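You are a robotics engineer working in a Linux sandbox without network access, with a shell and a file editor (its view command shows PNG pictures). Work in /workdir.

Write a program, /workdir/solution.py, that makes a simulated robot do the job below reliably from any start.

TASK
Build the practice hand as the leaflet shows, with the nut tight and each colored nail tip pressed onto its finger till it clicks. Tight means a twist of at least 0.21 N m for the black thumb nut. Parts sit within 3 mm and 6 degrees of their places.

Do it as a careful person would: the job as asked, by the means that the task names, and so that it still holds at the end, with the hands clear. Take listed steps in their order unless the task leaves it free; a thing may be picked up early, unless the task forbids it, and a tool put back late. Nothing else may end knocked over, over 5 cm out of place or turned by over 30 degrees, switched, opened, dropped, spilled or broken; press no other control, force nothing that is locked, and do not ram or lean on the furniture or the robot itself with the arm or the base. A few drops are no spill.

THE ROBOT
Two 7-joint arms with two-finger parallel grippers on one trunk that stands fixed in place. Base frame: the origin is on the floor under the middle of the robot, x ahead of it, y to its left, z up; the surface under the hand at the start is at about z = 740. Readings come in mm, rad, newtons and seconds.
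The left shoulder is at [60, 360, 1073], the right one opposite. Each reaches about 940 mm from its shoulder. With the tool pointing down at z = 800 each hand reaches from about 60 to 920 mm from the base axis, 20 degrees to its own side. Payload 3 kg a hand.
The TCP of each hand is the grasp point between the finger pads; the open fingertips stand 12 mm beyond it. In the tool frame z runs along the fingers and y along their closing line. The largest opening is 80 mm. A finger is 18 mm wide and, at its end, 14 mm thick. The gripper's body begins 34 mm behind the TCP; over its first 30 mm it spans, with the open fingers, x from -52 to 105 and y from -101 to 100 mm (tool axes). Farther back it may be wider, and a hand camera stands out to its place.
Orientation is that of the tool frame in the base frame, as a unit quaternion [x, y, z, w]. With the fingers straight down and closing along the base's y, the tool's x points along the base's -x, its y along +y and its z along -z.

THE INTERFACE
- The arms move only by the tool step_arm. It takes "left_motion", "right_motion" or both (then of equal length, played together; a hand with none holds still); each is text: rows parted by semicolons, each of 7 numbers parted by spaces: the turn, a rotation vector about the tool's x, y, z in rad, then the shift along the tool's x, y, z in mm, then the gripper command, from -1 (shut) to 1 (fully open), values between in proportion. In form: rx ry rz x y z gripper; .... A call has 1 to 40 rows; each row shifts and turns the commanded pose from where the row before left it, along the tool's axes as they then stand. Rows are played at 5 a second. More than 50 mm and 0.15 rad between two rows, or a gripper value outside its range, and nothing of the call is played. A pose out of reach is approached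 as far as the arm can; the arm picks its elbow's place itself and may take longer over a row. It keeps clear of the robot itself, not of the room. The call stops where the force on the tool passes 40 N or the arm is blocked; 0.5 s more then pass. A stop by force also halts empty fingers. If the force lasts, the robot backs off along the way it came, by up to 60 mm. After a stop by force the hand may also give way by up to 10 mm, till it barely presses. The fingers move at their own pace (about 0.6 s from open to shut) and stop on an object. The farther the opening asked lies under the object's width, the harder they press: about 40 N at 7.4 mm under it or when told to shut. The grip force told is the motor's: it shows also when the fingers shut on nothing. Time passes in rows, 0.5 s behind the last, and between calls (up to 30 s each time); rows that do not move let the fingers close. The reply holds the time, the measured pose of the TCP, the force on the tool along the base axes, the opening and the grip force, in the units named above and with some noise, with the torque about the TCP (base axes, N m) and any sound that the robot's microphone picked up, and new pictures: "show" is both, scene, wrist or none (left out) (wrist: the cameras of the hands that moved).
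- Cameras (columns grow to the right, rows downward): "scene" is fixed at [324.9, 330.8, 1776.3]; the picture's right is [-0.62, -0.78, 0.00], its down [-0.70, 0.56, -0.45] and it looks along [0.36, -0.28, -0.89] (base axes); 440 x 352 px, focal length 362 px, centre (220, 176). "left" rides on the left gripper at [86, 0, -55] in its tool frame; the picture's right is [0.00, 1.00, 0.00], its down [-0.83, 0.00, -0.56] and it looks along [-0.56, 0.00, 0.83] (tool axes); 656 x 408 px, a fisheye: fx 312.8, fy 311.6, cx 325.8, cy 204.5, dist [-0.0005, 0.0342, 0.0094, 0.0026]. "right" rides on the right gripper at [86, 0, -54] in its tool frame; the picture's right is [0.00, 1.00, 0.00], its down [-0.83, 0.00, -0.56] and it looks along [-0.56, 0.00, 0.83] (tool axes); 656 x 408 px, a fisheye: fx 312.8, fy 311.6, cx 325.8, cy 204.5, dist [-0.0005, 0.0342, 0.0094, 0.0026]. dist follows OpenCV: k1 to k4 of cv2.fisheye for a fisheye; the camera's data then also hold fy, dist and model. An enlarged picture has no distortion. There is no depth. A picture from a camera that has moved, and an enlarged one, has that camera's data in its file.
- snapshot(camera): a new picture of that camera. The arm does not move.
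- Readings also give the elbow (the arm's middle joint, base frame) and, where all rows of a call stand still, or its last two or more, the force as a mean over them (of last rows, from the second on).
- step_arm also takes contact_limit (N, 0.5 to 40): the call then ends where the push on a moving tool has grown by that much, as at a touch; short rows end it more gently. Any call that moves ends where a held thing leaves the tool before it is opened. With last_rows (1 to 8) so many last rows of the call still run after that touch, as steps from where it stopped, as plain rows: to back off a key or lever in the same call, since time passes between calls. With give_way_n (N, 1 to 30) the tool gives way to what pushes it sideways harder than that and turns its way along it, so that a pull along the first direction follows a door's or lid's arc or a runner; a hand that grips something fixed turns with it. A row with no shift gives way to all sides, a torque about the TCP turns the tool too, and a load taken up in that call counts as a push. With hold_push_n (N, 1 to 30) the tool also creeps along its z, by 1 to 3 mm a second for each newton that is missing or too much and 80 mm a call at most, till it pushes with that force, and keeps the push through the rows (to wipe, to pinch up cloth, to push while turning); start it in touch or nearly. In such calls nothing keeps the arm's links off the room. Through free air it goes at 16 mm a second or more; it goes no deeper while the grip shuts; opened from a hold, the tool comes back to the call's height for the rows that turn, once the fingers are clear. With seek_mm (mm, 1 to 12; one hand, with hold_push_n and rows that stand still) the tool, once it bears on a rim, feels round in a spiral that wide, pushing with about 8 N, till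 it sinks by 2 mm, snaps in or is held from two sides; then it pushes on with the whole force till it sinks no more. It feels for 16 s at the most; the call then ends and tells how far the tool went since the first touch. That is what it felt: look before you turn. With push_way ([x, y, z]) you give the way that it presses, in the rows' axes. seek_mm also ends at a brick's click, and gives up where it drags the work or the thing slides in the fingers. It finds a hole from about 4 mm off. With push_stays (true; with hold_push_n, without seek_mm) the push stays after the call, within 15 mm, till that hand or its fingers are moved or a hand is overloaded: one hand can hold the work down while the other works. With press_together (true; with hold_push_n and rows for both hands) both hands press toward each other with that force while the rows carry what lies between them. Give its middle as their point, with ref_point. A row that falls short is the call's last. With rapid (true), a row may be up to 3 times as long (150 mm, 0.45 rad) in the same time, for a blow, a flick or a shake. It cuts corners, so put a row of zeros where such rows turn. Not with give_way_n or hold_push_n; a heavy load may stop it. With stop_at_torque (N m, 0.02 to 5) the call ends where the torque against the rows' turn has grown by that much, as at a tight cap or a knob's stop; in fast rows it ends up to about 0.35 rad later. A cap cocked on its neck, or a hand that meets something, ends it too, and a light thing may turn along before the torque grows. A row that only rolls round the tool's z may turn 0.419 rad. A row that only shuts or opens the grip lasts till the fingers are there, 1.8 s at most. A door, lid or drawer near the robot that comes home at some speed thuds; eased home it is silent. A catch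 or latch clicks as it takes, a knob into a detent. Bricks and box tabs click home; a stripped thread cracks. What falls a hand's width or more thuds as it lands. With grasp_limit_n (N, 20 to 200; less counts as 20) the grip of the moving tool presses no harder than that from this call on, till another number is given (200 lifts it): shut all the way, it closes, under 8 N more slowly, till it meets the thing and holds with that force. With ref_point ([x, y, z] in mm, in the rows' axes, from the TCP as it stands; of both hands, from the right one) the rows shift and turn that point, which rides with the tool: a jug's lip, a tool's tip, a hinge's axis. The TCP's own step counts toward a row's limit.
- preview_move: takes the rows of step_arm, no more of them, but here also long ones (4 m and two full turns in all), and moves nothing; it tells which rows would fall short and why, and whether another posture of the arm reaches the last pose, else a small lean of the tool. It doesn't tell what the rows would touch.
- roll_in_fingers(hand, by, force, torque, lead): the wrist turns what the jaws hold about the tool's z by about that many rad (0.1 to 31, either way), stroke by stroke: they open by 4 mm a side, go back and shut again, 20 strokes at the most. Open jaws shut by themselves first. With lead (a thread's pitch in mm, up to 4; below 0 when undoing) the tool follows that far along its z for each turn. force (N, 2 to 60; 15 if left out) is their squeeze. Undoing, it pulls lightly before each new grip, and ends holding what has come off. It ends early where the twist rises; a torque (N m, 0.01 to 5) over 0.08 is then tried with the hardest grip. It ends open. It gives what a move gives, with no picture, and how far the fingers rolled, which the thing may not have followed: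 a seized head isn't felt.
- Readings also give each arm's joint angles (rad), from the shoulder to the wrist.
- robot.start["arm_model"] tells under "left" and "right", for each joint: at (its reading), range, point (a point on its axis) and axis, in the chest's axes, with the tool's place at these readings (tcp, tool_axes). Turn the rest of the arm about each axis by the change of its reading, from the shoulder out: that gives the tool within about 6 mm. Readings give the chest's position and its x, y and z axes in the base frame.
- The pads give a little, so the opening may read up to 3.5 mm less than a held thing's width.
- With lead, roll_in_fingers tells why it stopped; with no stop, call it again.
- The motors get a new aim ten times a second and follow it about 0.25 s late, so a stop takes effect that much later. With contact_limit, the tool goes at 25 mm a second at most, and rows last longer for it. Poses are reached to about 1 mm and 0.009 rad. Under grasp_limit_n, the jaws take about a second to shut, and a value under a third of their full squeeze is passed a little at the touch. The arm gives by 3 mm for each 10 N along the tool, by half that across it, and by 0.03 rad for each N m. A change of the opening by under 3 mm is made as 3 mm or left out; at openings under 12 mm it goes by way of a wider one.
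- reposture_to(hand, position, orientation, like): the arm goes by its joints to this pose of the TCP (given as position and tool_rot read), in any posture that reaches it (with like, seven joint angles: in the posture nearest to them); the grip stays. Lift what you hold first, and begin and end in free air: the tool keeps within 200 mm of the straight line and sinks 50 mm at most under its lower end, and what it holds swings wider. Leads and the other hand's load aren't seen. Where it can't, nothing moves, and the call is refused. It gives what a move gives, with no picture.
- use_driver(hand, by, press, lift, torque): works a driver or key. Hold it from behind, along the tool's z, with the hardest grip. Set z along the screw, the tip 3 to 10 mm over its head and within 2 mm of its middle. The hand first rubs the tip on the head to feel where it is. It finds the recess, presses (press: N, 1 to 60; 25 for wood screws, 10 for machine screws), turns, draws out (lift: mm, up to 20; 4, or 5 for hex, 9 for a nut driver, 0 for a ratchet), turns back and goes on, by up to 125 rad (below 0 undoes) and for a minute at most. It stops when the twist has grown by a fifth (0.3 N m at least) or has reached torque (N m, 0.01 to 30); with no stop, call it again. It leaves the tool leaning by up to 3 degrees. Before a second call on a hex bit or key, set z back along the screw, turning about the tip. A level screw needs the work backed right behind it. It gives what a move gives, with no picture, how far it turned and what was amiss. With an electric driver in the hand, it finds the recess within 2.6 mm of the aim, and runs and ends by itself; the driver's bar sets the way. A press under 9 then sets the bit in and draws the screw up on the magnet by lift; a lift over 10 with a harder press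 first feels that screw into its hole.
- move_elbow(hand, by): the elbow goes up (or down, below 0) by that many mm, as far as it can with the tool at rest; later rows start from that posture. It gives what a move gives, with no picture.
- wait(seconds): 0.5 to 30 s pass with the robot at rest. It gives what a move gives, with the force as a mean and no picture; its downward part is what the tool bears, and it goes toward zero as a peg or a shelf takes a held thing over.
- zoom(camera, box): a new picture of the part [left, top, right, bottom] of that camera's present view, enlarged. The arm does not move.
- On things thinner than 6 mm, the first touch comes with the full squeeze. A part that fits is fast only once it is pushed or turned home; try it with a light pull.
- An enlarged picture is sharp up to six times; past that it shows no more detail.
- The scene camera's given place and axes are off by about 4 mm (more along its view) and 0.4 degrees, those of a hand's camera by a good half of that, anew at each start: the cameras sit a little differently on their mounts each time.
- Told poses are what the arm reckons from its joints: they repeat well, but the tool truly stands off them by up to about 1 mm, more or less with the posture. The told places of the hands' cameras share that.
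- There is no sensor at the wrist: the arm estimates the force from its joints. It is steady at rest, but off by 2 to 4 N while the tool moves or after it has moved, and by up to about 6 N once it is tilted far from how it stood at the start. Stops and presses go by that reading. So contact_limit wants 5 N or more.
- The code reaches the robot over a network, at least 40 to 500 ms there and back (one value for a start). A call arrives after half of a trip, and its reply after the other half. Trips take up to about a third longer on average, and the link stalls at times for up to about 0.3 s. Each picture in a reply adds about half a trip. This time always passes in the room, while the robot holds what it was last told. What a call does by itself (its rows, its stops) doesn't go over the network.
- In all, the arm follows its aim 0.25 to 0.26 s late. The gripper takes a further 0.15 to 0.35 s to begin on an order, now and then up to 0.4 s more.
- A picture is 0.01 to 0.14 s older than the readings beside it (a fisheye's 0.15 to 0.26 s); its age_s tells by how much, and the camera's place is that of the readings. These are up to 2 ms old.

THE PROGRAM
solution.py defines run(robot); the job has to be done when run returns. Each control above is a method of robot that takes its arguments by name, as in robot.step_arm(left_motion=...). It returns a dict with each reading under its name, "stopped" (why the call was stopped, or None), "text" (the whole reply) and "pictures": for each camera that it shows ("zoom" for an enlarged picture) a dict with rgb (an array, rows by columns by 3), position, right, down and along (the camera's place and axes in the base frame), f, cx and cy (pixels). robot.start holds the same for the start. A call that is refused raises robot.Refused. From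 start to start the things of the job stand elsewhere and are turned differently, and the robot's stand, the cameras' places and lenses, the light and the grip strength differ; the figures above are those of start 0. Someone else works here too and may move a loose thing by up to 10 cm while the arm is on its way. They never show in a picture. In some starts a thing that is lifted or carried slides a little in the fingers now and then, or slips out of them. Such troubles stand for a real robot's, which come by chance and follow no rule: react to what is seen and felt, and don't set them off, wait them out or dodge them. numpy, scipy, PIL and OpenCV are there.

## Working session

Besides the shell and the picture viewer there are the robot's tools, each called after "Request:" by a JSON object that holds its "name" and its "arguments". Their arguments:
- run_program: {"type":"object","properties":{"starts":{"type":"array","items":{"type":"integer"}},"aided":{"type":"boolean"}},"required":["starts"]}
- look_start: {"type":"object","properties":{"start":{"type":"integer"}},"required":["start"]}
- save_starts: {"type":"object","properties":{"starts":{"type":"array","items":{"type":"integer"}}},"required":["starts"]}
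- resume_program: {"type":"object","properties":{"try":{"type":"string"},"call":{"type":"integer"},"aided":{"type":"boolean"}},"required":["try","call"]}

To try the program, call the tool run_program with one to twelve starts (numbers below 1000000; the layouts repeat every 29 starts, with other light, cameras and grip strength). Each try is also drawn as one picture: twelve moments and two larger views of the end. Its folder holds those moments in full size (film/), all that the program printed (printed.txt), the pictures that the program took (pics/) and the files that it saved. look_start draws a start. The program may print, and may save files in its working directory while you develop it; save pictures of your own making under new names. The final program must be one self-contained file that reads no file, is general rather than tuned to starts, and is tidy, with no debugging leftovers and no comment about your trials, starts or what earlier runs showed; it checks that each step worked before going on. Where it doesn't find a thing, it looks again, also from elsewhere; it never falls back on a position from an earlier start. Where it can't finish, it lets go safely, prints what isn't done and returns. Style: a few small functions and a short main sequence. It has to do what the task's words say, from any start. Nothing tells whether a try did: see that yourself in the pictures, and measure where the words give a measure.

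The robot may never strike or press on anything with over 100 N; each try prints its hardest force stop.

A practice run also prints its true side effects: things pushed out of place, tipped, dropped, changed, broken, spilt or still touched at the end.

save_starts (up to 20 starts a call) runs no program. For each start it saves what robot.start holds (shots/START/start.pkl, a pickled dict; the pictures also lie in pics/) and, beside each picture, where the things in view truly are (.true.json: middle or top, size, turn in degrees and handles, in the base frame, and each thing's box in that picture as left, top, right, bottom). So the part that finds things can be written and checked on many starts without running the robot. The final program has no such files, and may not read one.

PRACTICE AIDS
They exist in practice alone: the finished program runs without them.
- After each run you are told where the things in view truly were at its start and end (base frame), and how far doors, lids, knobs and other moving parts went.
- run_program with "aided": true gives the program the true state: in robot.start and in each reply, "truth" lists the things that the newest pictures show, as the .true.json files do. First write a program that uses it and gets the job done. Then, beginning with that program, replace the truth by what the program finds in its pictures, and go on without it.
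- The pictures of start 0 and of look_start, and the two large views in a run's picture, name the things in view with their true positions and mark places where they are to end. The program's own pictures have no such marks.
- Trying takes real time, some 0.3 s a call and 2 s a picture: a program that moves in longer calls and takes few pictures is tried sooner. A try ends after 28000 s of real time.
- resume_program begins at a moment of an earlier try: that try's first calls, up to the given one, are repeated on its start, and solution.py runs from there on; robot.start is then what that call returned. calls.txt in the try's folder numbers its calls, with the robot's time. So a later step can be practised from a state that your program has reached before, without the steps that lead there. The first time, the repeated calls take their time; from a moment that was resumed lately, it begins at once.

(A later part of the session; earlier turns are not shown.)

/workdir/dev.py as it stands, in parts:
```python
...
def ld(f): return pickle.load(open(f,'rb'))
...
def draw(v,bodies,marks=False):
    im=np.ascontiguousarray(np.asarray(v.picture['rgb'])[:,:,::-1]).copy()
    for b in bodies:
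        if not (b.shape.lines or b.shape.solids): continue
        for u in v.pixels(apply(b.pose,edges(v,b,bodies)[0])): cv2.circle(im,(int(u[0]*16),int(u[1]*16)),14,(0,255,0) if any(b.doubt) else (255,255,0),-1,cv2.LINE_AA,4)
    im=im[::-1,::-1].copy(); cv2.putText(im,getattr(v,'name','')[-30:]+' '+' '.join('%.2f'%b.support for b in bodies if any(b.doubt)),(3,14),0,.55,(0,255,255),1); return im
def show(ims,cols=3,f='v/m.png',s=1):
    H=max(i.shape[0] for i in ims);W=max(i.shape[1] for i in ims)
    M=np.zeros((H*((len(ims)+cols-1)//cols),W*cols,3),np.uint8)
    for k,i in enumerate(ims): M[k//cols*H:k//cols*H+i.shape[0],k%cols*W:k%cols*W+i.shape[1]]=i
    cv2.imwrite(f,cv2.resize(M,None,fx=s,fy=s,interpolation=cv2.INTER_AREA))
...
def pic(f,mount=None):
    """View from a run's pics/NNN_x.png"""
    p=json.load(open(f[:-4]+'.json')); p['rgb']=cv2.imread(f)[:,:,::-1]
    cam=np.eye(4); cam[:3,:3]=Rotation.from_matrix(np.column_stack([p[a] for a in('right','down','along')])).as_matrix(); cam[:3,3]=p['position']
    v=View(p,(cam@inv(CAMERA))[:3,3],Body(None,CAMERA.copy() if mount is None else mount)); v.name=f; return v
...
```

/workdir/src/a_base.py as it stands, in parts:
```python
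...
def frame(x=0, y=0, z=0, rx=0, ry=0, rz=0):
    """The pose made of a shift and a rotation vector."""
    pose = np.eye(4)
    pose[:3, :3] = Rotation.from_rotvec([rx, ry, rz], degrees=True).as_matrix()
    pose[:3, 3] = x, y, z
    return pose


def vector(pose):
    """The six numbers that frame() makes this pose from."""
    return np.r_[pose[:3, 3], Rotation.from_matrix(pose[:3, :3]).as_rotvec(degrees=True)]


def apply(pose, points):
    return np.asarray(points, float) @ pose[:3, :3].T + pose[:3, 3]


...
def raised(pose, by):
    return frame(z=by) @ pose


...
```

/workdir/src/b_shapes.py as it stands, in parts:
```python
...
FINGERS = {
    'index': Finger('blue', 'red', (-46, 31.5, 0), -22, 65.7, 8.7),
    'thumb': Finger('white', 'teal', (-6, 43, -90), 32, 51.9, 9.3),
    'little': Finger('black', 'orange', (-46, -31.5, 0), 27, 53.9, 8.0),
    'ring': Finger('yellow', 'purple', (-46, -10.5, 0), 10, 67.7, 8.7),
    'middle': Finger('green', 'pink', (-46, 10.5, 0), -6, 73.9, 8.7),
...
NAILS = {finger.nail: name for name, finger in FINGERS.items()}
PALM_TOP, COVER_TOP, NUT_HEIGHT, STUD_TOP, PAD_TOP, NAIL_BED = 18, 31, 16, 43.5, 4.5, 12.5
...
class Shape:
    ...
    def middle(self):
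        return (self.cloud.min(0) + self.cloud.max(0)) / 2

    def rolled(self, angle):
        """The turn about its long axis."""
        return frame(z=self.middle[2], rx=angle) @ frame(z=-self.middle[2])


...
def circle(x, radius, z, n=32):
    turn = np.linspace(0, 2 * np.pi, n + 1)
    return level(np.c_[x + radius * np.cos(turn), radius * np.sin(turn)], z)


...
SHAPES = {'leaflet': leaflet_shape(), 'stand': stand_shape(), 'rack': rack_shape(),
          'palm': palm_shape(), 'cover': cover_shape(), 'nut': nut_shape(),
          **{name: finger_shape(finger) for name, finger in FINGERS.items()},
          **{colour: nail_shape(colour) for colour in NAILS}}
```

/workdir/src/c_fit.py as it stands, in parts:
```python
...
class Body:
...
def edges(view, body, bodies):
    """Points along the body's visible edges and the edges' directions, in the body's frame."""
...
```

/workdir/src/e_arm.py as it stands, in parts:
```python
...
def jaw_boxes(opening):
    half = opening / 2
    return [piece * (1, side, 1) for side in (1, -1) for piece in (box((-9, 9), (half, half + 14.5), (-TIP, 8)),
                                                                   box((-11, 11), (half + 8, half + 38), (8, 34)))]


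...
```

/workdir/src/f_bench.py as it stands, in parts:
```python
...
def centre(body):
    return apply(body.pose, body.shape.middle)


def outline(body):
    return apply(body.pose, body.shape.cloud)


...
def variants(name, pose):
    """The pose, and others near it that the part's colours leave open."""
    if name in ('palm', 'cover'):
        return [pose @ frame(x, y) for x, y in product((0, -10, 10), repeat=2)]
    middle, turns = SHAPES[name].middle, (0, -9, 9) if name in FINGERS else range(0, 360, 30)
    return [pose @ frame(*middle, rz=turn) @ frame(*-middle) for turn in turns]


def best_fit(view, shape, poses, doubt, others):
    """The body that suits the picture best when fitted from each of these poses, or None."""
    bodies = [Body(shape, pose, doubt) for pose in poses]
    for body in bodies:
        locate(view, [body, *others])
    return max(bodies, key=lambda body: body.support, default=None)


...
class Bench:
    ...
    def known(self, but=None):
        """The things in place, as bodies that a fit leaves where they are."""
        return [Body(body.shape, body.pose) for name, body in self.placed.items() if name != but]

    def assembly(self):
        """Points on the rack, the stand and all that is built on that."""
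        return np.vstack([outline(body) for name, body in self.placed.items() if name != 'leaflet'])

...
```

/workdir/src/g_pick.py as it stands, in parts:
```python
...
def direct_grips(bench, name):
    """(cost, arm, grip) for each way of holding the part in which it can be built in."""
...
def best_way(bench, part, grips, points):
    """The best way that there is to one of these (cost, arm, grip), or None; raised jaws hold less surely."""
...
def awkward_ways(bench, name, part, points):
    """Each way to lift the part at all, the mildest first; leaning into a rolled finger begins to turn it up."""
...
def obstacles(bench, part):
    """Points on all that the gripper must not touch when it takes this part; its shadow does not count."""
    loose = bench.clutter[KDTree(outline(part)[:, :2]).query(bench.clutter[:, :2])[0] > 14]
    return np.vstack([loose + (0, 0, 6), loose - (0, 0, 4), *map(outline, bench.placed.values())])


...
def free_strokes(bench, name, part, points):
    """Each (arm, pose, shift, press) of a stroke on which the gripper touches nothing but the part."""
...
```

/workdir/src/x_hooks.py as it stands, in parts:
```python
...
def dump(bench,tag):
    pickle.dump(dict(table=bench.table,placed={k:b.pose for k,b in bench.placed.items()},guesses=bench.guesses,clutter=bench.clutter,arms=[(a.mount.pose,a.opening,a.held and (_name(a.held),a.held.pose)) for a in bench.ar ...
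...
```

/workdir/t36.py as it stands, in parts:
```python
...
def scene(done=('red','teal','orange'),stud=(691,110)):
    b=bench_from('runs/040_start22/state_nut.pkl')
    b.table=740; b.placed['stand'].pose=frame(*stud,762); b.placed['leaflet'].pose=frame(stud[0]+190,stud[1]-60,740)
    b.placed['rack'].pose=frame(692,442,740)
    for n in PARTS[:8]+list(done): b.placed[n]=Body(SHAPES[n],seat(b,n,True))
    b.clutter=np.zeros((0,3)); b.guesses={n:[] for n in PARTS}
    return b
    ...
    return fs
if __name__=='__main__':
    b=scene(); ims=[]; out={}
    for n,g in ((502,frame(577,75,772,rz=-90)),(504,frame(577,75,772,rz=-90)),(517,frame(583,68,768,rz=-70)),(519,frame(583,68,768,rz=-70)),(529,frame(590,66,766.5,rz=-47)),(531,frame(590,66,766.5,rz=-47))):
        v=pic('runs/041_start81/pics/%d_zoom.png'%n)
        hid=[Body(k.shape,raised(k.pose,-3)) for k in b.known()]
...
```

View /workdir/v/m.png

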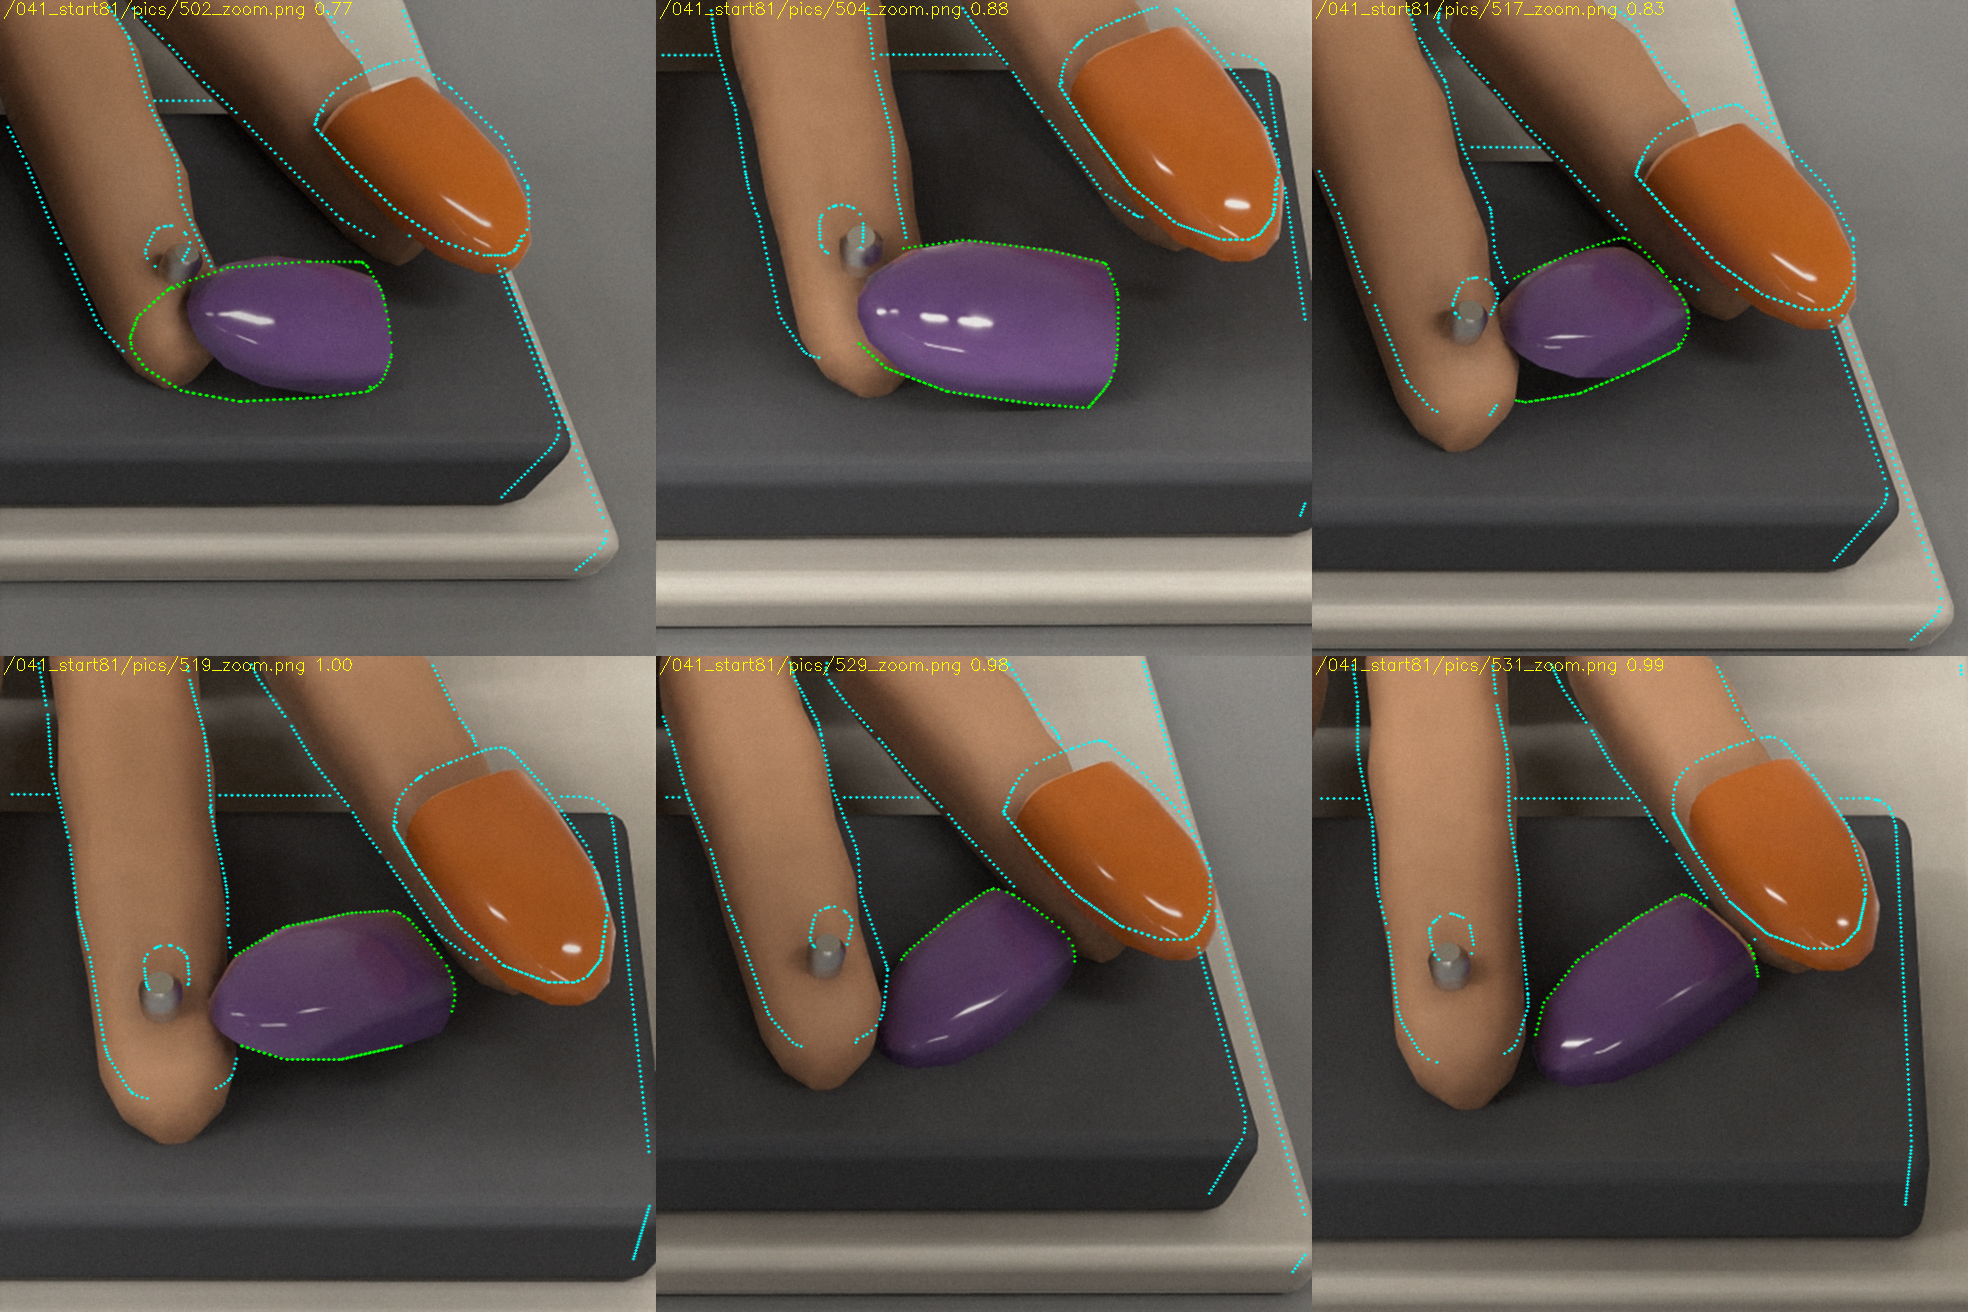

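```bash
cd /workdir && cat > t37.py <<'E'
from t36 import *
b=scene(); ims=[]
# shift the model so that it suits these pictures
v=pic('runs/041_start81/pics/531_zoom.png')
for k in b.placed: b.placed[k].pose=frame(-1.3,-.6,-1.5)@b.placed[k].pose
def anyup(view,name,pose,others,slants):
    shape=SHAPES[name]; doubt=(2.5,2.5,2.5,10,6,8); m=shape.middle
    res=[]
    for roll in (0,180):
      for sl in slants:
        p=best_fit(view,shape,[s@frame(*m,ry=sl)@frame(*-m)@shape.rolled(roll) for s in variants(name,pose)],doubt,others)
        p=best_fit(view,shape,[p.pose],(1,1,2.5,8,3,2),others)
        res.append((roll,sl,p)); print('   ',roll,sl,vector(p.pose),centre(p),'%.2f'%p.support,len(edges(view,p,[p,*others])[0]))
    return res
for n,g in ((502,frame(575,69,770,rz=-90)),(504,frame(575,69,770,rz=-90)),(517,frame(586,68,768,rz=-70)),(519,frame(586,68,768,rz=-70)),(529,frame(590,66,766.5,rz=-47)),(531,frame(590,66,766.5,rz=-47))):
    v=pic('runs/041_start81/pics/%d_zoom.png'%n)
    hid=[Body(k.shape,raised(k.pose,-3)) for k in b.known()]
    print(n); t=time.time()
    res=anyup(v,'purple',g,hid,(0,-25,25)); print(time.time()-t)
    p=max([r[2] for r in res if r[0]==0],key=lambda p:p.support)
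    ims.append(draw(v,[p,*b.known()]))
show(ims,s=.7)
E
python3 t37.py
```

```text
502
    0 0 [576.2   69.17 770.36  36.03   5.56 -83.37] [574.11  73.21 776.34] 0.96 165
    0 -25 [574.79  69.25 771.64   3.84 -24.61 -89.61] [573.96  76.43 773.74] 0.76 112
    0 25 [575.91  69.45 770.8   35.84   6.04 -83.06] [573.82  73.46 776.81] 0.97 165
    180 0 [ 573.58   67.62  775.54 -111.95  109.35    4.44] [574.08  74.98 774.08] 0.78 224
    180 -25 [ 570.54   76.39  781.77  -94.27 -129.87  -39.35] [572.92  73.04 775.48] 0.65 225
    180 25 [ 574.02   67.26  774.81 -111.25  109.82    3.62] [574.62  74.61 773.33] 0.79 223
15.845091819763184
504
    0 0 [575.06  68.39 771.35  13.77   0.64 -93.08] [574.82  74.19 776.14] 0.88 180
    0 -25 [572.91  67.66 773.1  -15.69 -13.84 -95.  ] [573.69  74.98 774.66] 0.87 169
    0 25 [575.82  68.9  771.    36.5    7.23 -82.  ] [573.67  72.75 777.09] 1.00 209
    180 0 [ 574.27   67.72  775.05 -114.44  121.17   -4.73] [575.32  74.58 772.16] 0.82 278
    180 -25 [ 571.94   70.    777.92   94.19 -136.67   54.19] [575.61  73.22 772.2 ] 0.78 239
    180 25 [ 573.43   67.41  775.16 -104.    104.29   -8.04] [574.67  74.73 773.95] 0.77 287
17.81400442123413
517
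    0 0 [586.95  69.03 768.26  -1.02  10.29 -59.05] [584.32  74.3  772.93] 0.89 110
    0 -25 [584.99  69.37 772.   -28.24 -27.65 -84.64] [584.74  76.86 771.3 ] 0.81 116
    0 25 [587.23  68.93 768.49  12.79  23.93 -55.01] [584.92  72.36 774.77] 0.98 162
    180 0 [ 587.62   66.79  773.73 -149.54   84.77   26.43] [583.7   73.   772.12] 0.74 229
    180 -25 [ 581.52   73.75  777.84  -77.28 -142.06  -33.32] [584.86  70.73 771.81] 0.73 221
    180 25 [ 588.28   66.32  772.8  -149.29   84.98   25.94] [584.4   72.56 771.17] 0.74 225
16.592254877090454
519
    0 0 [585.31  78.69 768.91   3.3   10.57  88.08] [585.75  72.54 773.22] 0.76 126
    0 -25 [ 581.84   68.76  774.91  -38.96  -30.63 -117.76] [585.86  75.   773.64] 0.76 164
    0 25 [587.69  68.27 767.83  13.4   23.6  -54.92] [585.33  71.66 774.11] 0.99 196
    180 0 [ 588.12   66.51  773.57 -152.53   78.49   29.03] [583.69  72.42 772.17] 0.75 281
    180 -25 [ 583.9    67.55  778.66  104.13 -117.86   21.98] [584.19  71.65 772.36] 0.73 223
    180 25 [580.62  80.77 773.36  95.09 132.27 -17.6 ] [582.97  73.76 772.02] 0.77 186
16.578742265701294
529
    0 0 [588.68  65.12 764.52   0.85   0.95 -46.91] [584.3   69.78 768.48] 1.00 132
    0 -25 [586.25  65.35 767.92 -23.92 -30.69 -60.91] [582.99  72.07 767.1 ] 0.79 108
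    0 25 [587.92  65.58 765.41   3.2    1.3  -46.62] [583.48  70.06 769.5 ] 1.00 137
    180 0 [ 587.57   64.94  768.54 -148.16   66.03  -13.53] [584.28  70.55 764.75] 0.81 184
    180 -25 [583.82  67.9  773.95 141.33 -77.11  16.22] [580.41  71.54 768.33] 0.75 192
    180 25 [ 586.73   65.24  769.55 -142.33   61.38   -7.01] [583.14  71.18 766.65] 0.81 219
17.2501962184906
531
    0 0 [588.76  64.59 764.58   0.29   0.87 -46.44] [584.35  69.25 768.5 ] 1.00 146
    0 -25 [586.82  63.38 767.69 -13.39 -22.54 -64.7 ] [583.73  70.2  768.45] 0.96 100
    0 25 [587.99  64.53 765.42  -0.37   2.12 -45.75] [583.62  69.15 769.44] 1.00 146
    180 0 [586.65  64.67 771.59 160.69 -67.66   2.37] [582.07  68.89 767.38] 0.82 204
    180 -25 [584.19  63.84 774.89 145.32 -82.38  20.92] [581.41  67.96 769.25] 0.78 196
    180 25 [587.46  63.81 771.36 168.47 -60.98 -13.54] [582.    68.11 768.48] 0.77 221
16.96962261199951
```

View /workdir/v/m.png

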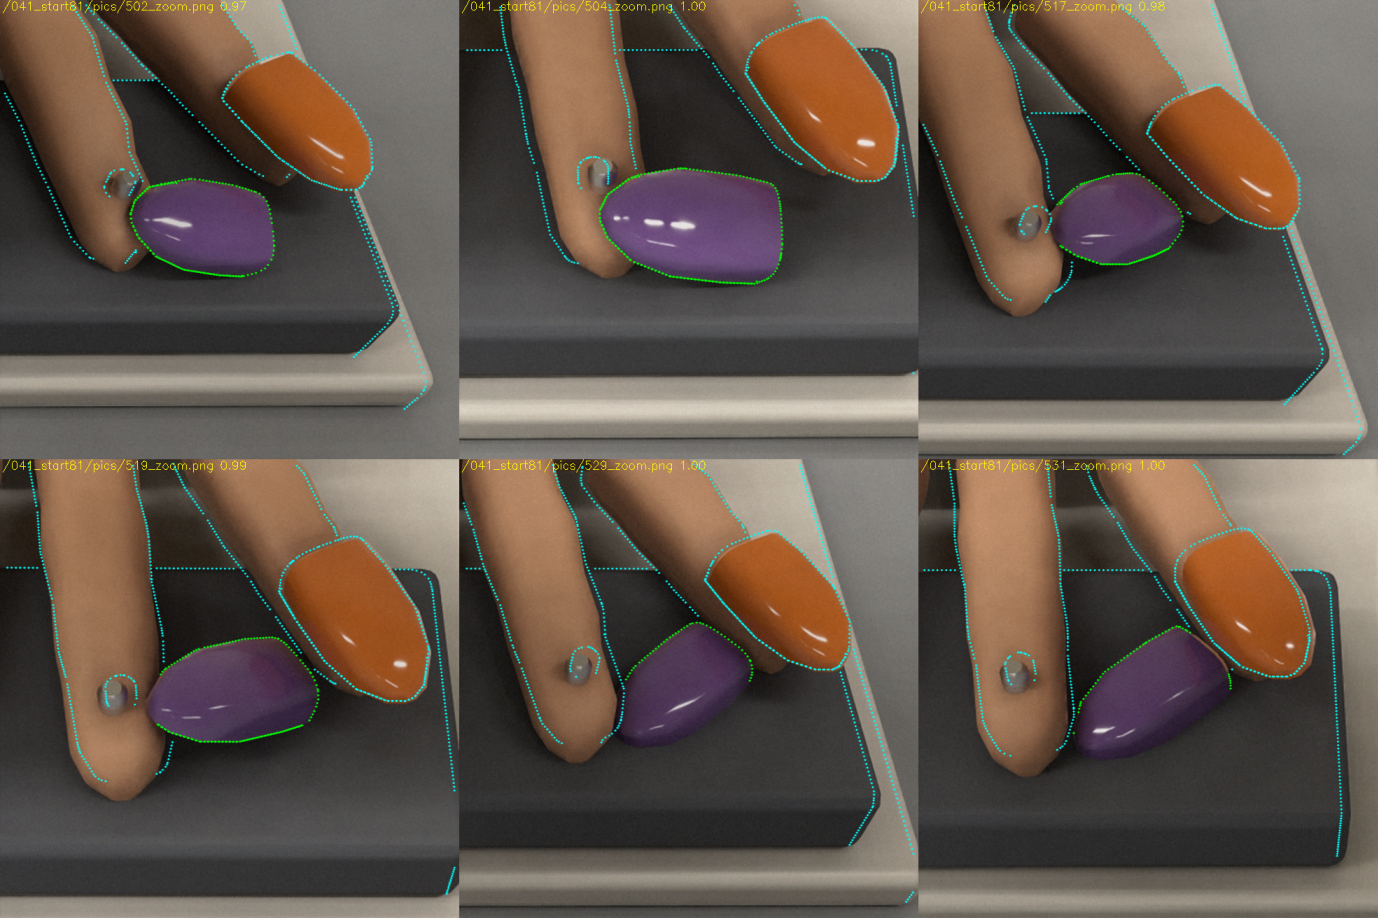

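```bash
cd /workdir && cp -r src old/src041 && grep -n "#D" src/f_bench.py src/g_pick.py src/h_build.py | cut -c1-200; cat > t38.py <<'E'
from t36 import *
b=scene(('red','teal','orange'))
rng=np.random.default_rng(1); shape=SHAPES['purple']
hand=[k for n,k in b.placed.items() if n in FINGERS or n in NAILS or n in('palm','cover')]
def depth(p):
    d=1e9
    for o in hand:
        pts=apply(inv(o.pose),outline(p))
        d=min(d,np.min([(pts@h.equations[:,:3].T+h.equations[:,3]).max(1).min() for h in o.shape.hulls]))
    return d
poses=[frame(588.8+1.3,64.6+.6,766.5,rz=-46.5)]
while len(poses)<40:
    c=apply(b.placed['stand'].pose,(rng.uniform(-124,-80),rng.uniform(-60,60),PAD_TOP))
    p=Body(shape,frame(*c,rz=rng.uniform(0,360))@frame(*-shape.middle[:2]))
    if -.3<depth(p)<3: poses.append(p.pose)
pickle.dump(poses,open('t38.pkl','wb'))
import matplotlib; matplotlib.use('Agg')
E
sed -i '$d' t38.py; time python3 t38.py; cat > t39.py <<'E'
from t36 import *
b=scene(('red','teal','orange')); poses=ld('t38.pkl'); shape=SHAPES['purple']
S=4
def px(p): return tuple(int(v) for v in ((110+90-p[1])*S,(670-p[0])*S))
def plot(part,extra=(),txt=''):
    im=np.zeros((150*S,180*S,3),np.uint8)
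    for q in b.assembly():
        if q[2]>764: cv2.circle(im,px(q),1,(int(np.clip((q[2]-760)*9,0,255)),)*3,-1)
    for q in outline(part): cv2.circle(im,px(q),2,(255,0,255),-1)
    for pose,op,shift in extra:
        for piece in jaw_boxes(op)[::2]:
            t=apply(pose,piece[piece[:,2]<0]); cv2.polylines(im,[np.array([px(t[k]) for k in (0,1,3,2)])],True,(0,255,0),1)
        t=apply(pose,np.vstack(jaw_boxes(op))); t=t[t[:,2].argmin()]; cv2.circle(im,px(t),4,(0,255,255),-1)
        if shift is not None: cv2.line(im,px(t),px(t+shift[:3,3]),(0,255,255),1)
    cv2.putText(im,txt,(3,22),0,.8,(0,255,255),2); return im
if __name__=='__main__':
  ims=[]; lo,hi=int(sys.argv[1]),int(sys.argv[2])
  for k,pose in list(enumerate(poses))[lo:hi]:
    part=Body(shape,pose); pts=obstacles(b,part); t=time.time()
    way=best_way(b,part,direct_grips(b,'purple'),pts) or next(awkward_ways(b,'purple',part,pts),None)
    if way: print(k,'grasp','%.0fs'%(time.time()-t),flush=True); ims.append(plot(part,[(way.pose,way.opening,None)],'%d grasp'%k)); continue
    s=next(free_strokes(b,'purple',part,pts),None)
    print(k,s and (vector(s[1]),s[2][:2,3],s[3]),'%.0fs'%(time.time()-t),flush=True)
    ims.append(plot(part,[(s[1],0,s[2])] if s else [],'%d %s'%(k,s and ('drag' if s[3] else 'push'))))
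  show(ims,5,'v/m%d.png'%lo,.5)
E
export OMP_NUM_THREADS=1 OPENBLAS_NUM_THREADS=1; (timeout 550 python3 t39.py 0 10 > s1.txt 2>&1 &) ; timeout 550 python3 t39.py 10 20; cat s1.txt
```

```text
src/f_bench.py:48:    log('  socket %.2f'%(hole/face)) #D
src/f_bench.py:75:    log('  gap %.1f'%gap,vector(inv(part.pose)@twin.pose)[3:]) #D
src/f_bench.py:82:    log('  colour %.2f'%cv2.remap(view.colours[part.shape.marks[0][0]], pixels, None, cv2.INTER_LINEAR).mean()) #D
src/f_bench.py:223:        log('cal',arm.side,vector(inv(CAMERA)@arm.mount.pose),vector(stand.pose),stand.support,seen.support) #D
src/f_bench.py:286:            log('EXAMINE',name,vector(part.pose),'sup %.2f %.2f'%(part.support,twin.support),[k for k,b in self.placed.items() if overlaps(part,b)]); truth(name,part.pose) #D
src/f_bench.py:301:        log('RACK',post,along,vector(self.placed['rack'].pose)) #D
src/g_pick.py:172:    truth(name,part.pose) #D
src/g_pick.py:176:        log('  correct',(part.pose @ offset - arm.pose)[:3, 3]) #D
src/g_pick.py:198:    log('measure',name,'slid',vector(inv(BITE)@inv(view.gripper)@part.pose@inv(arm.held.pose)@BITE),'sup %.2f'%part.support); truth(name,part.pose) #D
src/g_pick.py:227:    log('ASIDE',name,vector(pose),'roll %.0f'%roll_of(name,pose),'drop %.1f'%(lowest(pose,[part.shape.cloud])-bench.table)) #D
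src/g_pick.py:230:    log('  down',arm.pose[2,3]-(pose@grip)[2,3],'gap %.1f'%(lowest(arm.pose@arm.held.pose,[part.shape.cloud])-bench.table)) #D
src/g_pick.py:241:    log('ROLLINJAWS',vector(inv(pose)@part.pose),'sup %.2f'%part.support); truth(_name(part),part.pose) #D
src/g_pick.py:251:            log('TRANSFER',name,way.arm.side,'roll %.0f'%roll_of(name,part.pose),'grip',vector(way.grip),'there',vector(inv(part.pose@way.grip)@way.pose),'open %.0f'%way.opening) #D
src/g_pick.py:291:                log('DRAG',name,arm.side,'press',press,'pose',vector(pose),'way',shift) #D
src/g_pick.py:303:    log('  touch',(arm.pose-pose)[:3,3]) #D
src/g_pick.py:307:    log('  dragged',(arm.pose-pose)[:3,3],arm.read('force')) #D
src/g_pick.py:320:    log('HAND',name,giver.side) #D
src/g_pick.py:329:    log('  meet',vector(giver.pose),vector(there),giver.read('joint angles')) #D
src/g_pick.py:331:    log('  near',vector(inv(there)@taker.pose),taker.read('joint angles'),taker.reply['text'][-200:]) #D
src/g_pick.py:333:    log('  there',vector(inv(there)@taker.pose)); save(taker.zoom(),name) #D
src/g_pick.py:335:    log('  shut',taker.read('width'),taker.read('force'),giver.read('force')) #D
src/g_pick.py:341:    save(taker.zoom(),name) #D
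src/h_build.py:71:            log('circled',vector(inv(goal)@arm.pose),arm.read('force')) #D
src/h_build.py:73:        log('lower',name,radius,'left',vector(inv(goal)@arm.pose),'held',vector(arm.held.pose)) #D
src/h_build.py:77:        log('off',off) #D
src/h_build.py:91:        log('TRUE',name,'lateral %.1f'%(np.angle(wanted / now) * abs(now)),'base',vector(inv(seat(bench,base_of(name),True))@base.pose),arm.read('force')) #D
src/h_build.py:98:    log('TRUE end',name,vector(inv(seat(bench,name,True))@part.pose),arm.read('force')) #D
src/h_build.py:104:    log('rolled',torque,arm.reply.get('fingers rolled'),arm.reply['stopped']) #D
src/h_build.py:112:    log('square',vector(inv(upright)@arm.pose)) #D
src/h_build.py:137:    log(name,'OFF',off,'sup %.2f'%part.support); truth(name,part.pose) #D
10 (array([566.2 , 154.04, 786.37,   0.  ,   0.  ,  45.  ]), array([-40.,   0.]), 2) 4s
11 (array([574.82, 148.78, 788.22, -19.61,  25.55,  73.18]), array([-38.64,  10.35]), 2) 4s
12 (array([567.73,  58.51, 786.37,   0.  ,   0.  ,   0.  ]), array([-40.,   0.]), 2) 4s
13 (array([579.46,  64.85, 787.03,   3.14,   5.44, -59.94]), array([-38.64, -10.35]), 2) 5s
14 None 31s
15 (array([565.1 , 105.27, 786.37,   0.  ,   0.  , -15.  ]), array([-40.,   0.]), 2) 3s
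16 (array([560.32, 102.26, 786.37,   0.  ,   0.  ,   0.  ]), array([-40.,   0.]), 2) 2s
17 (array([561.5 ,  71.72, 786.37,   0.  ,   0.  ,   0.  ]), array([-34.64, -20.  ]), 2) 3s
18 None 30s
19 None 27s
0 None 29s
1 None 28s
2 (array([563.79, 108.48, 786.37,   0.  ,   0.  ,  45.  ]), array([-34.64, -20.  ]), 2) 4s
3 (array([568.42,  59.79, 786.37,   0.  ,   0.  ,   0.  ]), array([-40.,   0.]), 2) 4s
4 grasp 1s
5 (array([572.96, 104.93, 788.15,  -9.42, -22.75, -44.33]), array([-38.64, -10.35]), 2) 5s
6 None 28s
real	0m4.558s
user	0m2.485s
sys	0m1.289s
```

```bash
cd /workdir && sleep 20; cat s1.txt; grep -E "DRAG|dragged|  touch|EXAMINE" runs/029*/log.txt runs/03[0-7]*/log.txt | grep -B1 -A3 "DRAG" | sed -e 's/runs.//; s/.log.txt//; s/  */ /g' | cut -c1-170 | head -150
```

```text
0 None 29s
1 None 28s
2 (array([563.79, 108.48, 786.37,   0.  ,   0.  ,  45.  ]), array([-34.64, -20.  ]), 2) 4s
3 (array([568.42,  59.79, 786.37,   0.  ,   0.  ,   0.  ]), array([-40.,   0.]), 2) 4s
4 grasp 1s
5 (array([572.96, 104.93, 788.15,  -9.42, -22.75, -44.33]), array([-38.64, -10.35]), 2) 5s
6 None 28s
7 None 26s
8 (array([575.66, 107.18, 788.22,  19.61, -25.55,  73.18]), array([-40.,   0.]), 2) 4s
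9 (array([567.01, 104.41, 786.37,   0.  ,   0.  , -30.  ]), array([-38.64,  10.35]), 2) 3s
029_start19:[20] EXAMINE red [ 518.34 70.95 741.06 5.3 -3.11 -133.7 ] sup 0.99 1.00
029_start19:[20] DRAG red left pitch 0 side 1 yaw 0 way [-38.64 10.35 0. ] top [522.5 75.66 748.91]
029_start19:[22] touch [ 0.2 -0.26 -1.51]
029_start19:[23] dragged [-36.5 8.74 -1.61] [2.6, -0.4, 10.6]
029_start19:[31] EXAMINE red [ 480.59 80.36 740.27 -0. -0. -134.44] sup 0.99 1.00
--
029_start19:[110] EXAMINE orange [542.74 39.46 740.27 0. 0. 41.91] sup 0.98 0.99
029_start19:[110] DRAG orange left pitch 0 side 1 yaw 0 way [-40. 0. 0.] top [537.92 35.14 747.83]
029_start19:[112] touch [ 0.88 -0.94 -0.23]
029_start19:[113] dragged [-39.92 -1.14 -2.43] [-0.2, -1.1, 0.7]
029_start19:[121] EXAMINE orange [512.59 40.24 743.21 0.37 -9.09 47.88] sup 0.93 0.92
--
029_start19:[194] EXAMINE purple [627.65 111.74 740.27 0. 0. 155.92] sup 1.00 0.96
029_start19:[194] DRAG purple left pitch 0 side 1 yaw 0 way [ 0. 40. 0.] top [633.56 109.08 747.83]
029_start19:[196] touch [ 0.64 -0.68 -1.03]
029_start19:[197] dragged [ 1.24 40.12 -1.23] [-2.6, -3.4, 6.7]
029_start19:[205] EXAMINE purple [629.71 144.7 740.27 0. 0. 154.76] sup 0.97 0.97
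029_start19:[246] EXAMINE pink [515.28 -49.36 747.92 149.58 97.75 -1.09] sup 0.92 0.98
029_start19:[246] DRAG pink left pitch 0 side 1 yaw 0 way [-40. 0. 0.] top [512.7 -55.39 748.22]
029_start19:[249] touch [ 0.7 -0.51 -1.22]
029_start19:[250] dragged [-39.3 -1.01 -1.42] [-0.9, -0.7, 5.7]
029_start19:[260] EXAMINE pink [474.96 -49.05 747.92 149.84 97.39 -0.65] sup 0.97 0.98
--
030_start14:[456] EXAMINE teal [660.78 202.25 741.47 -0. -0. -16.25] sup 0.97 0.93
030_start14:[456] DRAG teal left pitch 0 side 1 yaw -30 way [-20. 34.64 0. ] top [654.57 204.07 749.04]
030_start14:[458] touch [ 0.49 -0.67 -0.24]
030_start14:[459] dragged [-20.01 33.73 -2.34] [-1.1, -1.4, -1.4]
030_start14:[467] EXAMINE teal [655.72 213.45 741.47 -0. 0. -16.23] sup 0.96 0.94
030_start14:[506] EXAMINE orange [538.79 0.65 749.12 176.99 -32.79 -0. ] sup 0.94 0.93
030_start14:[506] DRAG orange left pitch 0 side 1 yaw 0 way [-38.64 -10.35 0. ] top [532.75 2.96 749.12]
030_start14:[508] touch [ 0.25 -0.26 -0.42]
030_start14:[509] dragged [-37.35 -10.46 -0.72] [1.0, -0.1, 1.6]
030_start14:[518] EXAMINE orange [ 499. -10.2 749.12 -176.98 32.82 0. ] sup 0.98 0.96
--
030_start4:[451] EXAMINE orange [583.69 -85.67 768.05 -0.06 0.02 25.18] sup 0.97 0.67
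030_start4:[451] DRAG orange left pitch 0 side 1 yaw 0 way [-34.64 -20. 0. ] top [577.82 -88.41 775.62]
030_start4:[454] touch [ 0.58 -0.79 -2.62]
030_start4:[455] dragged [-34.42 -19.79 -5.12] [1.8, 1.6, -1.9]
030_start4:[464] EXAMINE orange [544.69 -46.25 740. -0. -0. -86.67] sup 1.00 1.00
030_start4:[464] DRAG orange left pitch 0 side 1 yaw 0 way [-40. 0. 0.] top [544.32 -39.78 747.57]
030_start4:[467] touch [ 0.68 -0.42 -0.17]
030_start4:[468] dragged [-39.62 -0.22 -0.27] [3.7, -0.9, 5.0]
030_start4:[477] EXAMINE orange [507.42 -46.63 740. -0. 0. -85.71] sup 0.99 1.00
030_start4:[477] DRAG orange left pitch 0 side 1 yaw 0 way [-38.64 -10.35 0. ] top [506.94 -40.17 747.57]
030_start4:[480] touch [ 0.26 0.07 -0.37]
030_start4:[481] dragged [-38.84 -9.53 -0.17] [2.1, 2.0, 3.3]
030_start4:[490] EXAMINE orange [472.83 -57.34 740. -0. 0. -84.91] sup 0.99 0.99
--
030_start7:[396] EXAMINE orange [ 575.8 -134.4 764.33 0. 0. 23.73] sup 0.99 1.00
030_start7:[396] DRAG orange left pitch 0 side 1 yaw 0 way [-34.64 -20. 0. ] top [ 569.87 -137. 771.89]
030_start7:[399] touch [0.23 0.2 1.11]
030_start7:[400] dragged [-34.77 -19.1 -0.79] [-0.4, 0.7, -1.3]
030_start7:[409] EXAMINE orange [ 546.17 -105.21 747.49 155.42 90.79 -0. ] sup 0.91 0.99
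030_start7:[409] DRAG orange left pitch 0 side 1 yaw 0 way [-40. 0. 0.] top [ 543. -110.85 747.49]
030_start7:[412] touch [ 0.7 -0.05 -0.29]
030_start7:[413] dragged [-39.1 -0.45 -0.59] [0.1, 1.2, 4.2]
030_start7:[422] EXAMINE orange [ 506.87 -106.33 747.49 155.66 90.38 -0. ] sup 0.95 0.98
--
030_start7:[471] EXAMINE orange [ 530.34 -144.71 747.49 126.08 128.47 0. ] sup 0.97 0.98
030_start7:[471] DRAG orange left pitch 0 side 1 yaw 0 way [-38.64 -10.35 0. ] top [ 530.47 -151.18 747.49]
030_start7:[474] touch [ 0.73 -0.12 -0.39]
030_start7:[475] dragged [-37.87 -10.22 -0.39] [0.8, 1.1, 1.7]
030_start7:[484] EXAMINE orange [ 491.62 -154.24 747.49 126.52 128.04 0. ] sup 0.98 0.98
--
030_start7:[559] EXAMINE purple [ 539.81 -107.2 739.84 0. 0. 10.44] sup 0.99 1.00
030_start7:[559] DRAG purple left pitch 0 side 1 yaw 0 way [-40. 0. 0.] top [ 533.44 -108.36 747.41]
030_start7:[562] touch [ 0.56 -0.04 -0.31]
030_start7:[563] dragged [-39.34 0.16 -0.51] [0.6, 0.9, 4.7]
030_start7:[572] EXAMINE purple [ 505.35 -108.49 739.84 0. 0. 10.43] sup 1.00 1.00
--
030_start9:[279] EXAMINE cover [550.57 40.4 747.49 -8.59 2.16 32. ] sup 0.86 0.89
030_start9:[279] DRAG cover left pitch 0 side 1 yaw 0 way [-20. 34.64 0. ] top [553.92 43.48 760.92]
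030_start9:[281] touch [ 0.58 -0.38 0.88]
030_start9:[282] dragged [-19.32 34.52 -1.62] [0.8, -0.4, 0.1]
030_start9:[290] EXAMINE cover [548.9 44.97 746.95 -8.02 1.95 31.67] sup 0.86 0.85
--
031_start30:[470] EXAMINE nut [ 780.3 -4.79 766. -67.25 -166.97 -0. ] sup 0.77 0.85 []
031_start30:[470] DRAG nut left pitch -18 side -1 yaw -30 way [40. -0. 0.] top [780.3 -4.79 766. ]
031_start30:[473] touch [ 0.43 -0.88 1.04]
031_start30:[474] dragged [39.53 -0.28 -1.16] [2.0, 0.5, 1.4]
031_start30:[483] EXAMINE nut [ 813.81 -4.91 761.33 -109.11 -110.16 30.2 ] sup 0.90 0.94 []
031_start30:[483] DRAG nut left pitch -24 side -1 yaw -45 way [28.28 28.28 0. ] top [809.69 -4.9 765.98]
031_start30:[486] touch [-0.47 -0.12 1.54]
031_start30:[487] dragged [28.93 28.98 0.04] [1.7, 0.6, 0.7]
031_start30:[495] EXAMINE nut [840.96 9.9 755.69 73.54 -61.76 -62.35] sup 0.89 0.92 []
031_start30:[495] DRAG nut left pitch -30 side -1 yaw -45 way [28.28 28.28 0. ] top [833.08 8.55 771.55]
031_start30:[497] touch [0.98 0.19 0.8 ]
031_start30:[498] dragged [29.48 29.29 -1.3 ] [0.3, -1.3, -0.5]
031_start30:[506] EXAMINE nut [853.33 21.27 739.91 0. 0. -64.03] sup 0.82 0.87 []
--
031_start31:[308] EXAMINE nut [718.31 457.51 755.83 88.76 -17.17 -14.86] sup 0.82 0.71 []
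031_start31:[308] DRAG nut left pitch 0 side 1 yaw 0 way [10.35 38.64 0. ] top [715.52 450.01 771.62]
031_start31:[310] touch [ 1.08 -0.01 -0.02]
031_start31:[311] dragged [10.68 39.39 -1.92] [-0.9, -1.2, -0.4]
031_start31:[319] EXAMINE nut [ 727.52 462.91 756.02 81.02 -160.73 -0. ] sup 0.83 0.85 []
--
031_start34:[207] EXAMINE cover [619.18 106.57 745.14 -7.24 0.49 -1.63] sup 0.94 0.86 []
031_start34:[207] DRAG cover left pitch 0 side 1 yaw 0 way [ 0. 40. 0.] top [623.24 107.27 758.81]
031_start34:[209] touch [-0.24 -0.67 1.09]
031_start34:[210] dragged [-0.14 40.93 -1.21] [0.7, -0.3, 1.6]
031_start34:[218] EXAMINE cover [618.86 115.48 739.66 -0. 0. -1.63] sup 0.84 0.90 []
031_start34:[218] DRAG cover left pitch 0 side 1 yaw 0 way [ 0. 40. 0.] top [622.86 115.36 752.66]
031_start34:[220] touch [0.24 0.34 0.14]
031_start34:[221] dragged [ 0.64 40.64 -0.06] [0.1, -3.2, 7.5]
031_start34:[229] EXAMINE cover [619.02 151.76 739.66 -0. -0. -3.08] sup 0.85 0.94 []
--
031_start35:[271] EXAMINE nut [730.94 142.03 755.87 177.69 -28.75 -0. ] sup 0.87 0.87 []
031_start35:[271] DRAG nut left pitch 0 side 1 yaw 0 way [34.64 20. 0. ] top [730.94 142.03 755.87]
031_start35:[273] touch [ 0.56 0.17 -0.07]
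031_start35:[274] dragged [35.06 18.77 0.23] [-2.8, -0.7, 3.4]
031_start35:[282] EXAMINE nut [ 761.92 155.69 755.87 -33.53 -176.85 -0. ] sup 0.80 0.85 []
--
031_start35:[304] EXAMINE nut [ 762.38 155.79 755.87 -108.36 143.73 0. ] sup 0.81 0.83 []
031_start35:[304] DRAG nut left pitch 0 side 1 yaw 0 way [40. -0. 0.] top [762.38 155.79 755.87]
031_start35:[306] touch [ 1.22 -0.69 0.33]
031_start35:[307] dragged [41.22 -1.59 0.23] [-6.2, 0.2, 9.2]
031_start35:[315] EXAMINE nut [ 802.61 155.5 755.87 -24.03 -178.39 -0. ] sup 0.81 0.84 []
--
031_start35:[526] EXAMINE orange [ 533.85 -55.54 747.93 27.12 -177.94 -0. ] sup 0.98 1.00 []
031_start35:[526] DRAG orange left pitch 0 side 1 yaw 0 way [-40. 0. 0.] top [540.03 -53.6 747.93]
031_start35:[529] touch [ 0.37 -0.4 -0.43]
031_start35:[530] dragged [-38.63 -0.8 -0.63] [1.6, 2.7, 3.2]
031_start35:[539] EXAMINE orange [ 493.92 -56.06 747.93 27.52 -177.88 -0. ] sup 1.00 0.99 []
--
031_start35:[627] EXAMINE purple [736.7 224.04 747.87 179.85 -7.36 -0. ] sup 0.97 0.97 []
031_start35:[627] DRAG purple left pitch 0 side 1 yaw 0 way [40. -0. 0.] top [730.25 224.56 747.87]
031_start35:[629] touch [ 0.05 0.04 10.23]
031_start35:[630] dragged [40.15 0.34 10.03] [-7.0, 0.6, 4.2]
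031_start35:[638] EXAMINE purple [751.84 224.67 747.87 180. -1.3 -0. ] sup 0.96 0.97 []
031_start35:[638] DRAG purple left pitch 0 side 1 yaw 0 way [-40. 0. 0.] top [745.37 224.75 747.87]
031_start35:[640] touch [ 0.43 -0.05 10.43]
031_start35:[641] dragged [-40.67 0.15 8.23] [0.3, 0.6, -1.0]
031_start35:[649] EXAMINE purple [745.23 224.16 747.87 179.93 -5.1 -0. ] sup 0.97 0.98 []
031_start35:[660] EXAMINE purple [744.59 224.62 747.87 179.93 -5.1 -0. ] sup 0.97 0.98 []
031_start35:[660] DRAG purple left pitch 0 side 1 yaw 0 way [38.64 10.35 0. ] top [738.13 224.98 747.87]
031_start35:[662] touch [0.57 0.72 9.93]
031_start35:[663] dragged [39.07 10.22 10.13] [-5.5, -0.3, 4.4]
031_start35:[671] EXAMINE purple [775.28 231.01 747.87 179.95 4.21 -0. ] sup 0.96 0.97 []
031_start35:[671] DRAG purple left pitch 0 side 1 yaw 0 way [-40. 0. 0.] top [768.81 230.7 747.87]
031_start35:[673] touch [-0.31 0.3 10.13]
031_start35:[674] dragged [-40.41 0.1 7.83] [0.3, 1.5, -0.4]
031_start35:[682] EXAMINE purple [769.88 231.22 747.87 180. 1.07 -0. ] sup 0.97 0.97 []
031_start35:[693] EXAMINE purple [768.83 230.41 747.87 180. 1.1 -0. ] sup 0.96 0.98 []
031_start35:[693] DRAG purple left pitch 0 side 1 yaw 0 way [-40. 0. 0.] top [762.35 230.32 747.87]
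031_start35:[695] touch [ 0.25 0.48 10.13]
031_start35:[696] dragged [-40.85 0.08 8.23] [-0.2, 0.8, -1.0]
031_start35:[704] EXAMINE purple [755.77 230.26 747.87 179.92 -5.51 -0. ] sup 0.98 0.99 []
031_start35:[704] DRAG purple left pitch 0 side 1 yaw 0 way [38.64 10.35 0. ] top [749.31 230.65 747.87]
031_start35:[706] touch [-0.21 -0.15 10.23]
031_start35:[707] dragged [23.39 5.75 10.33] [-1.4, 0.2, 0.1]
```

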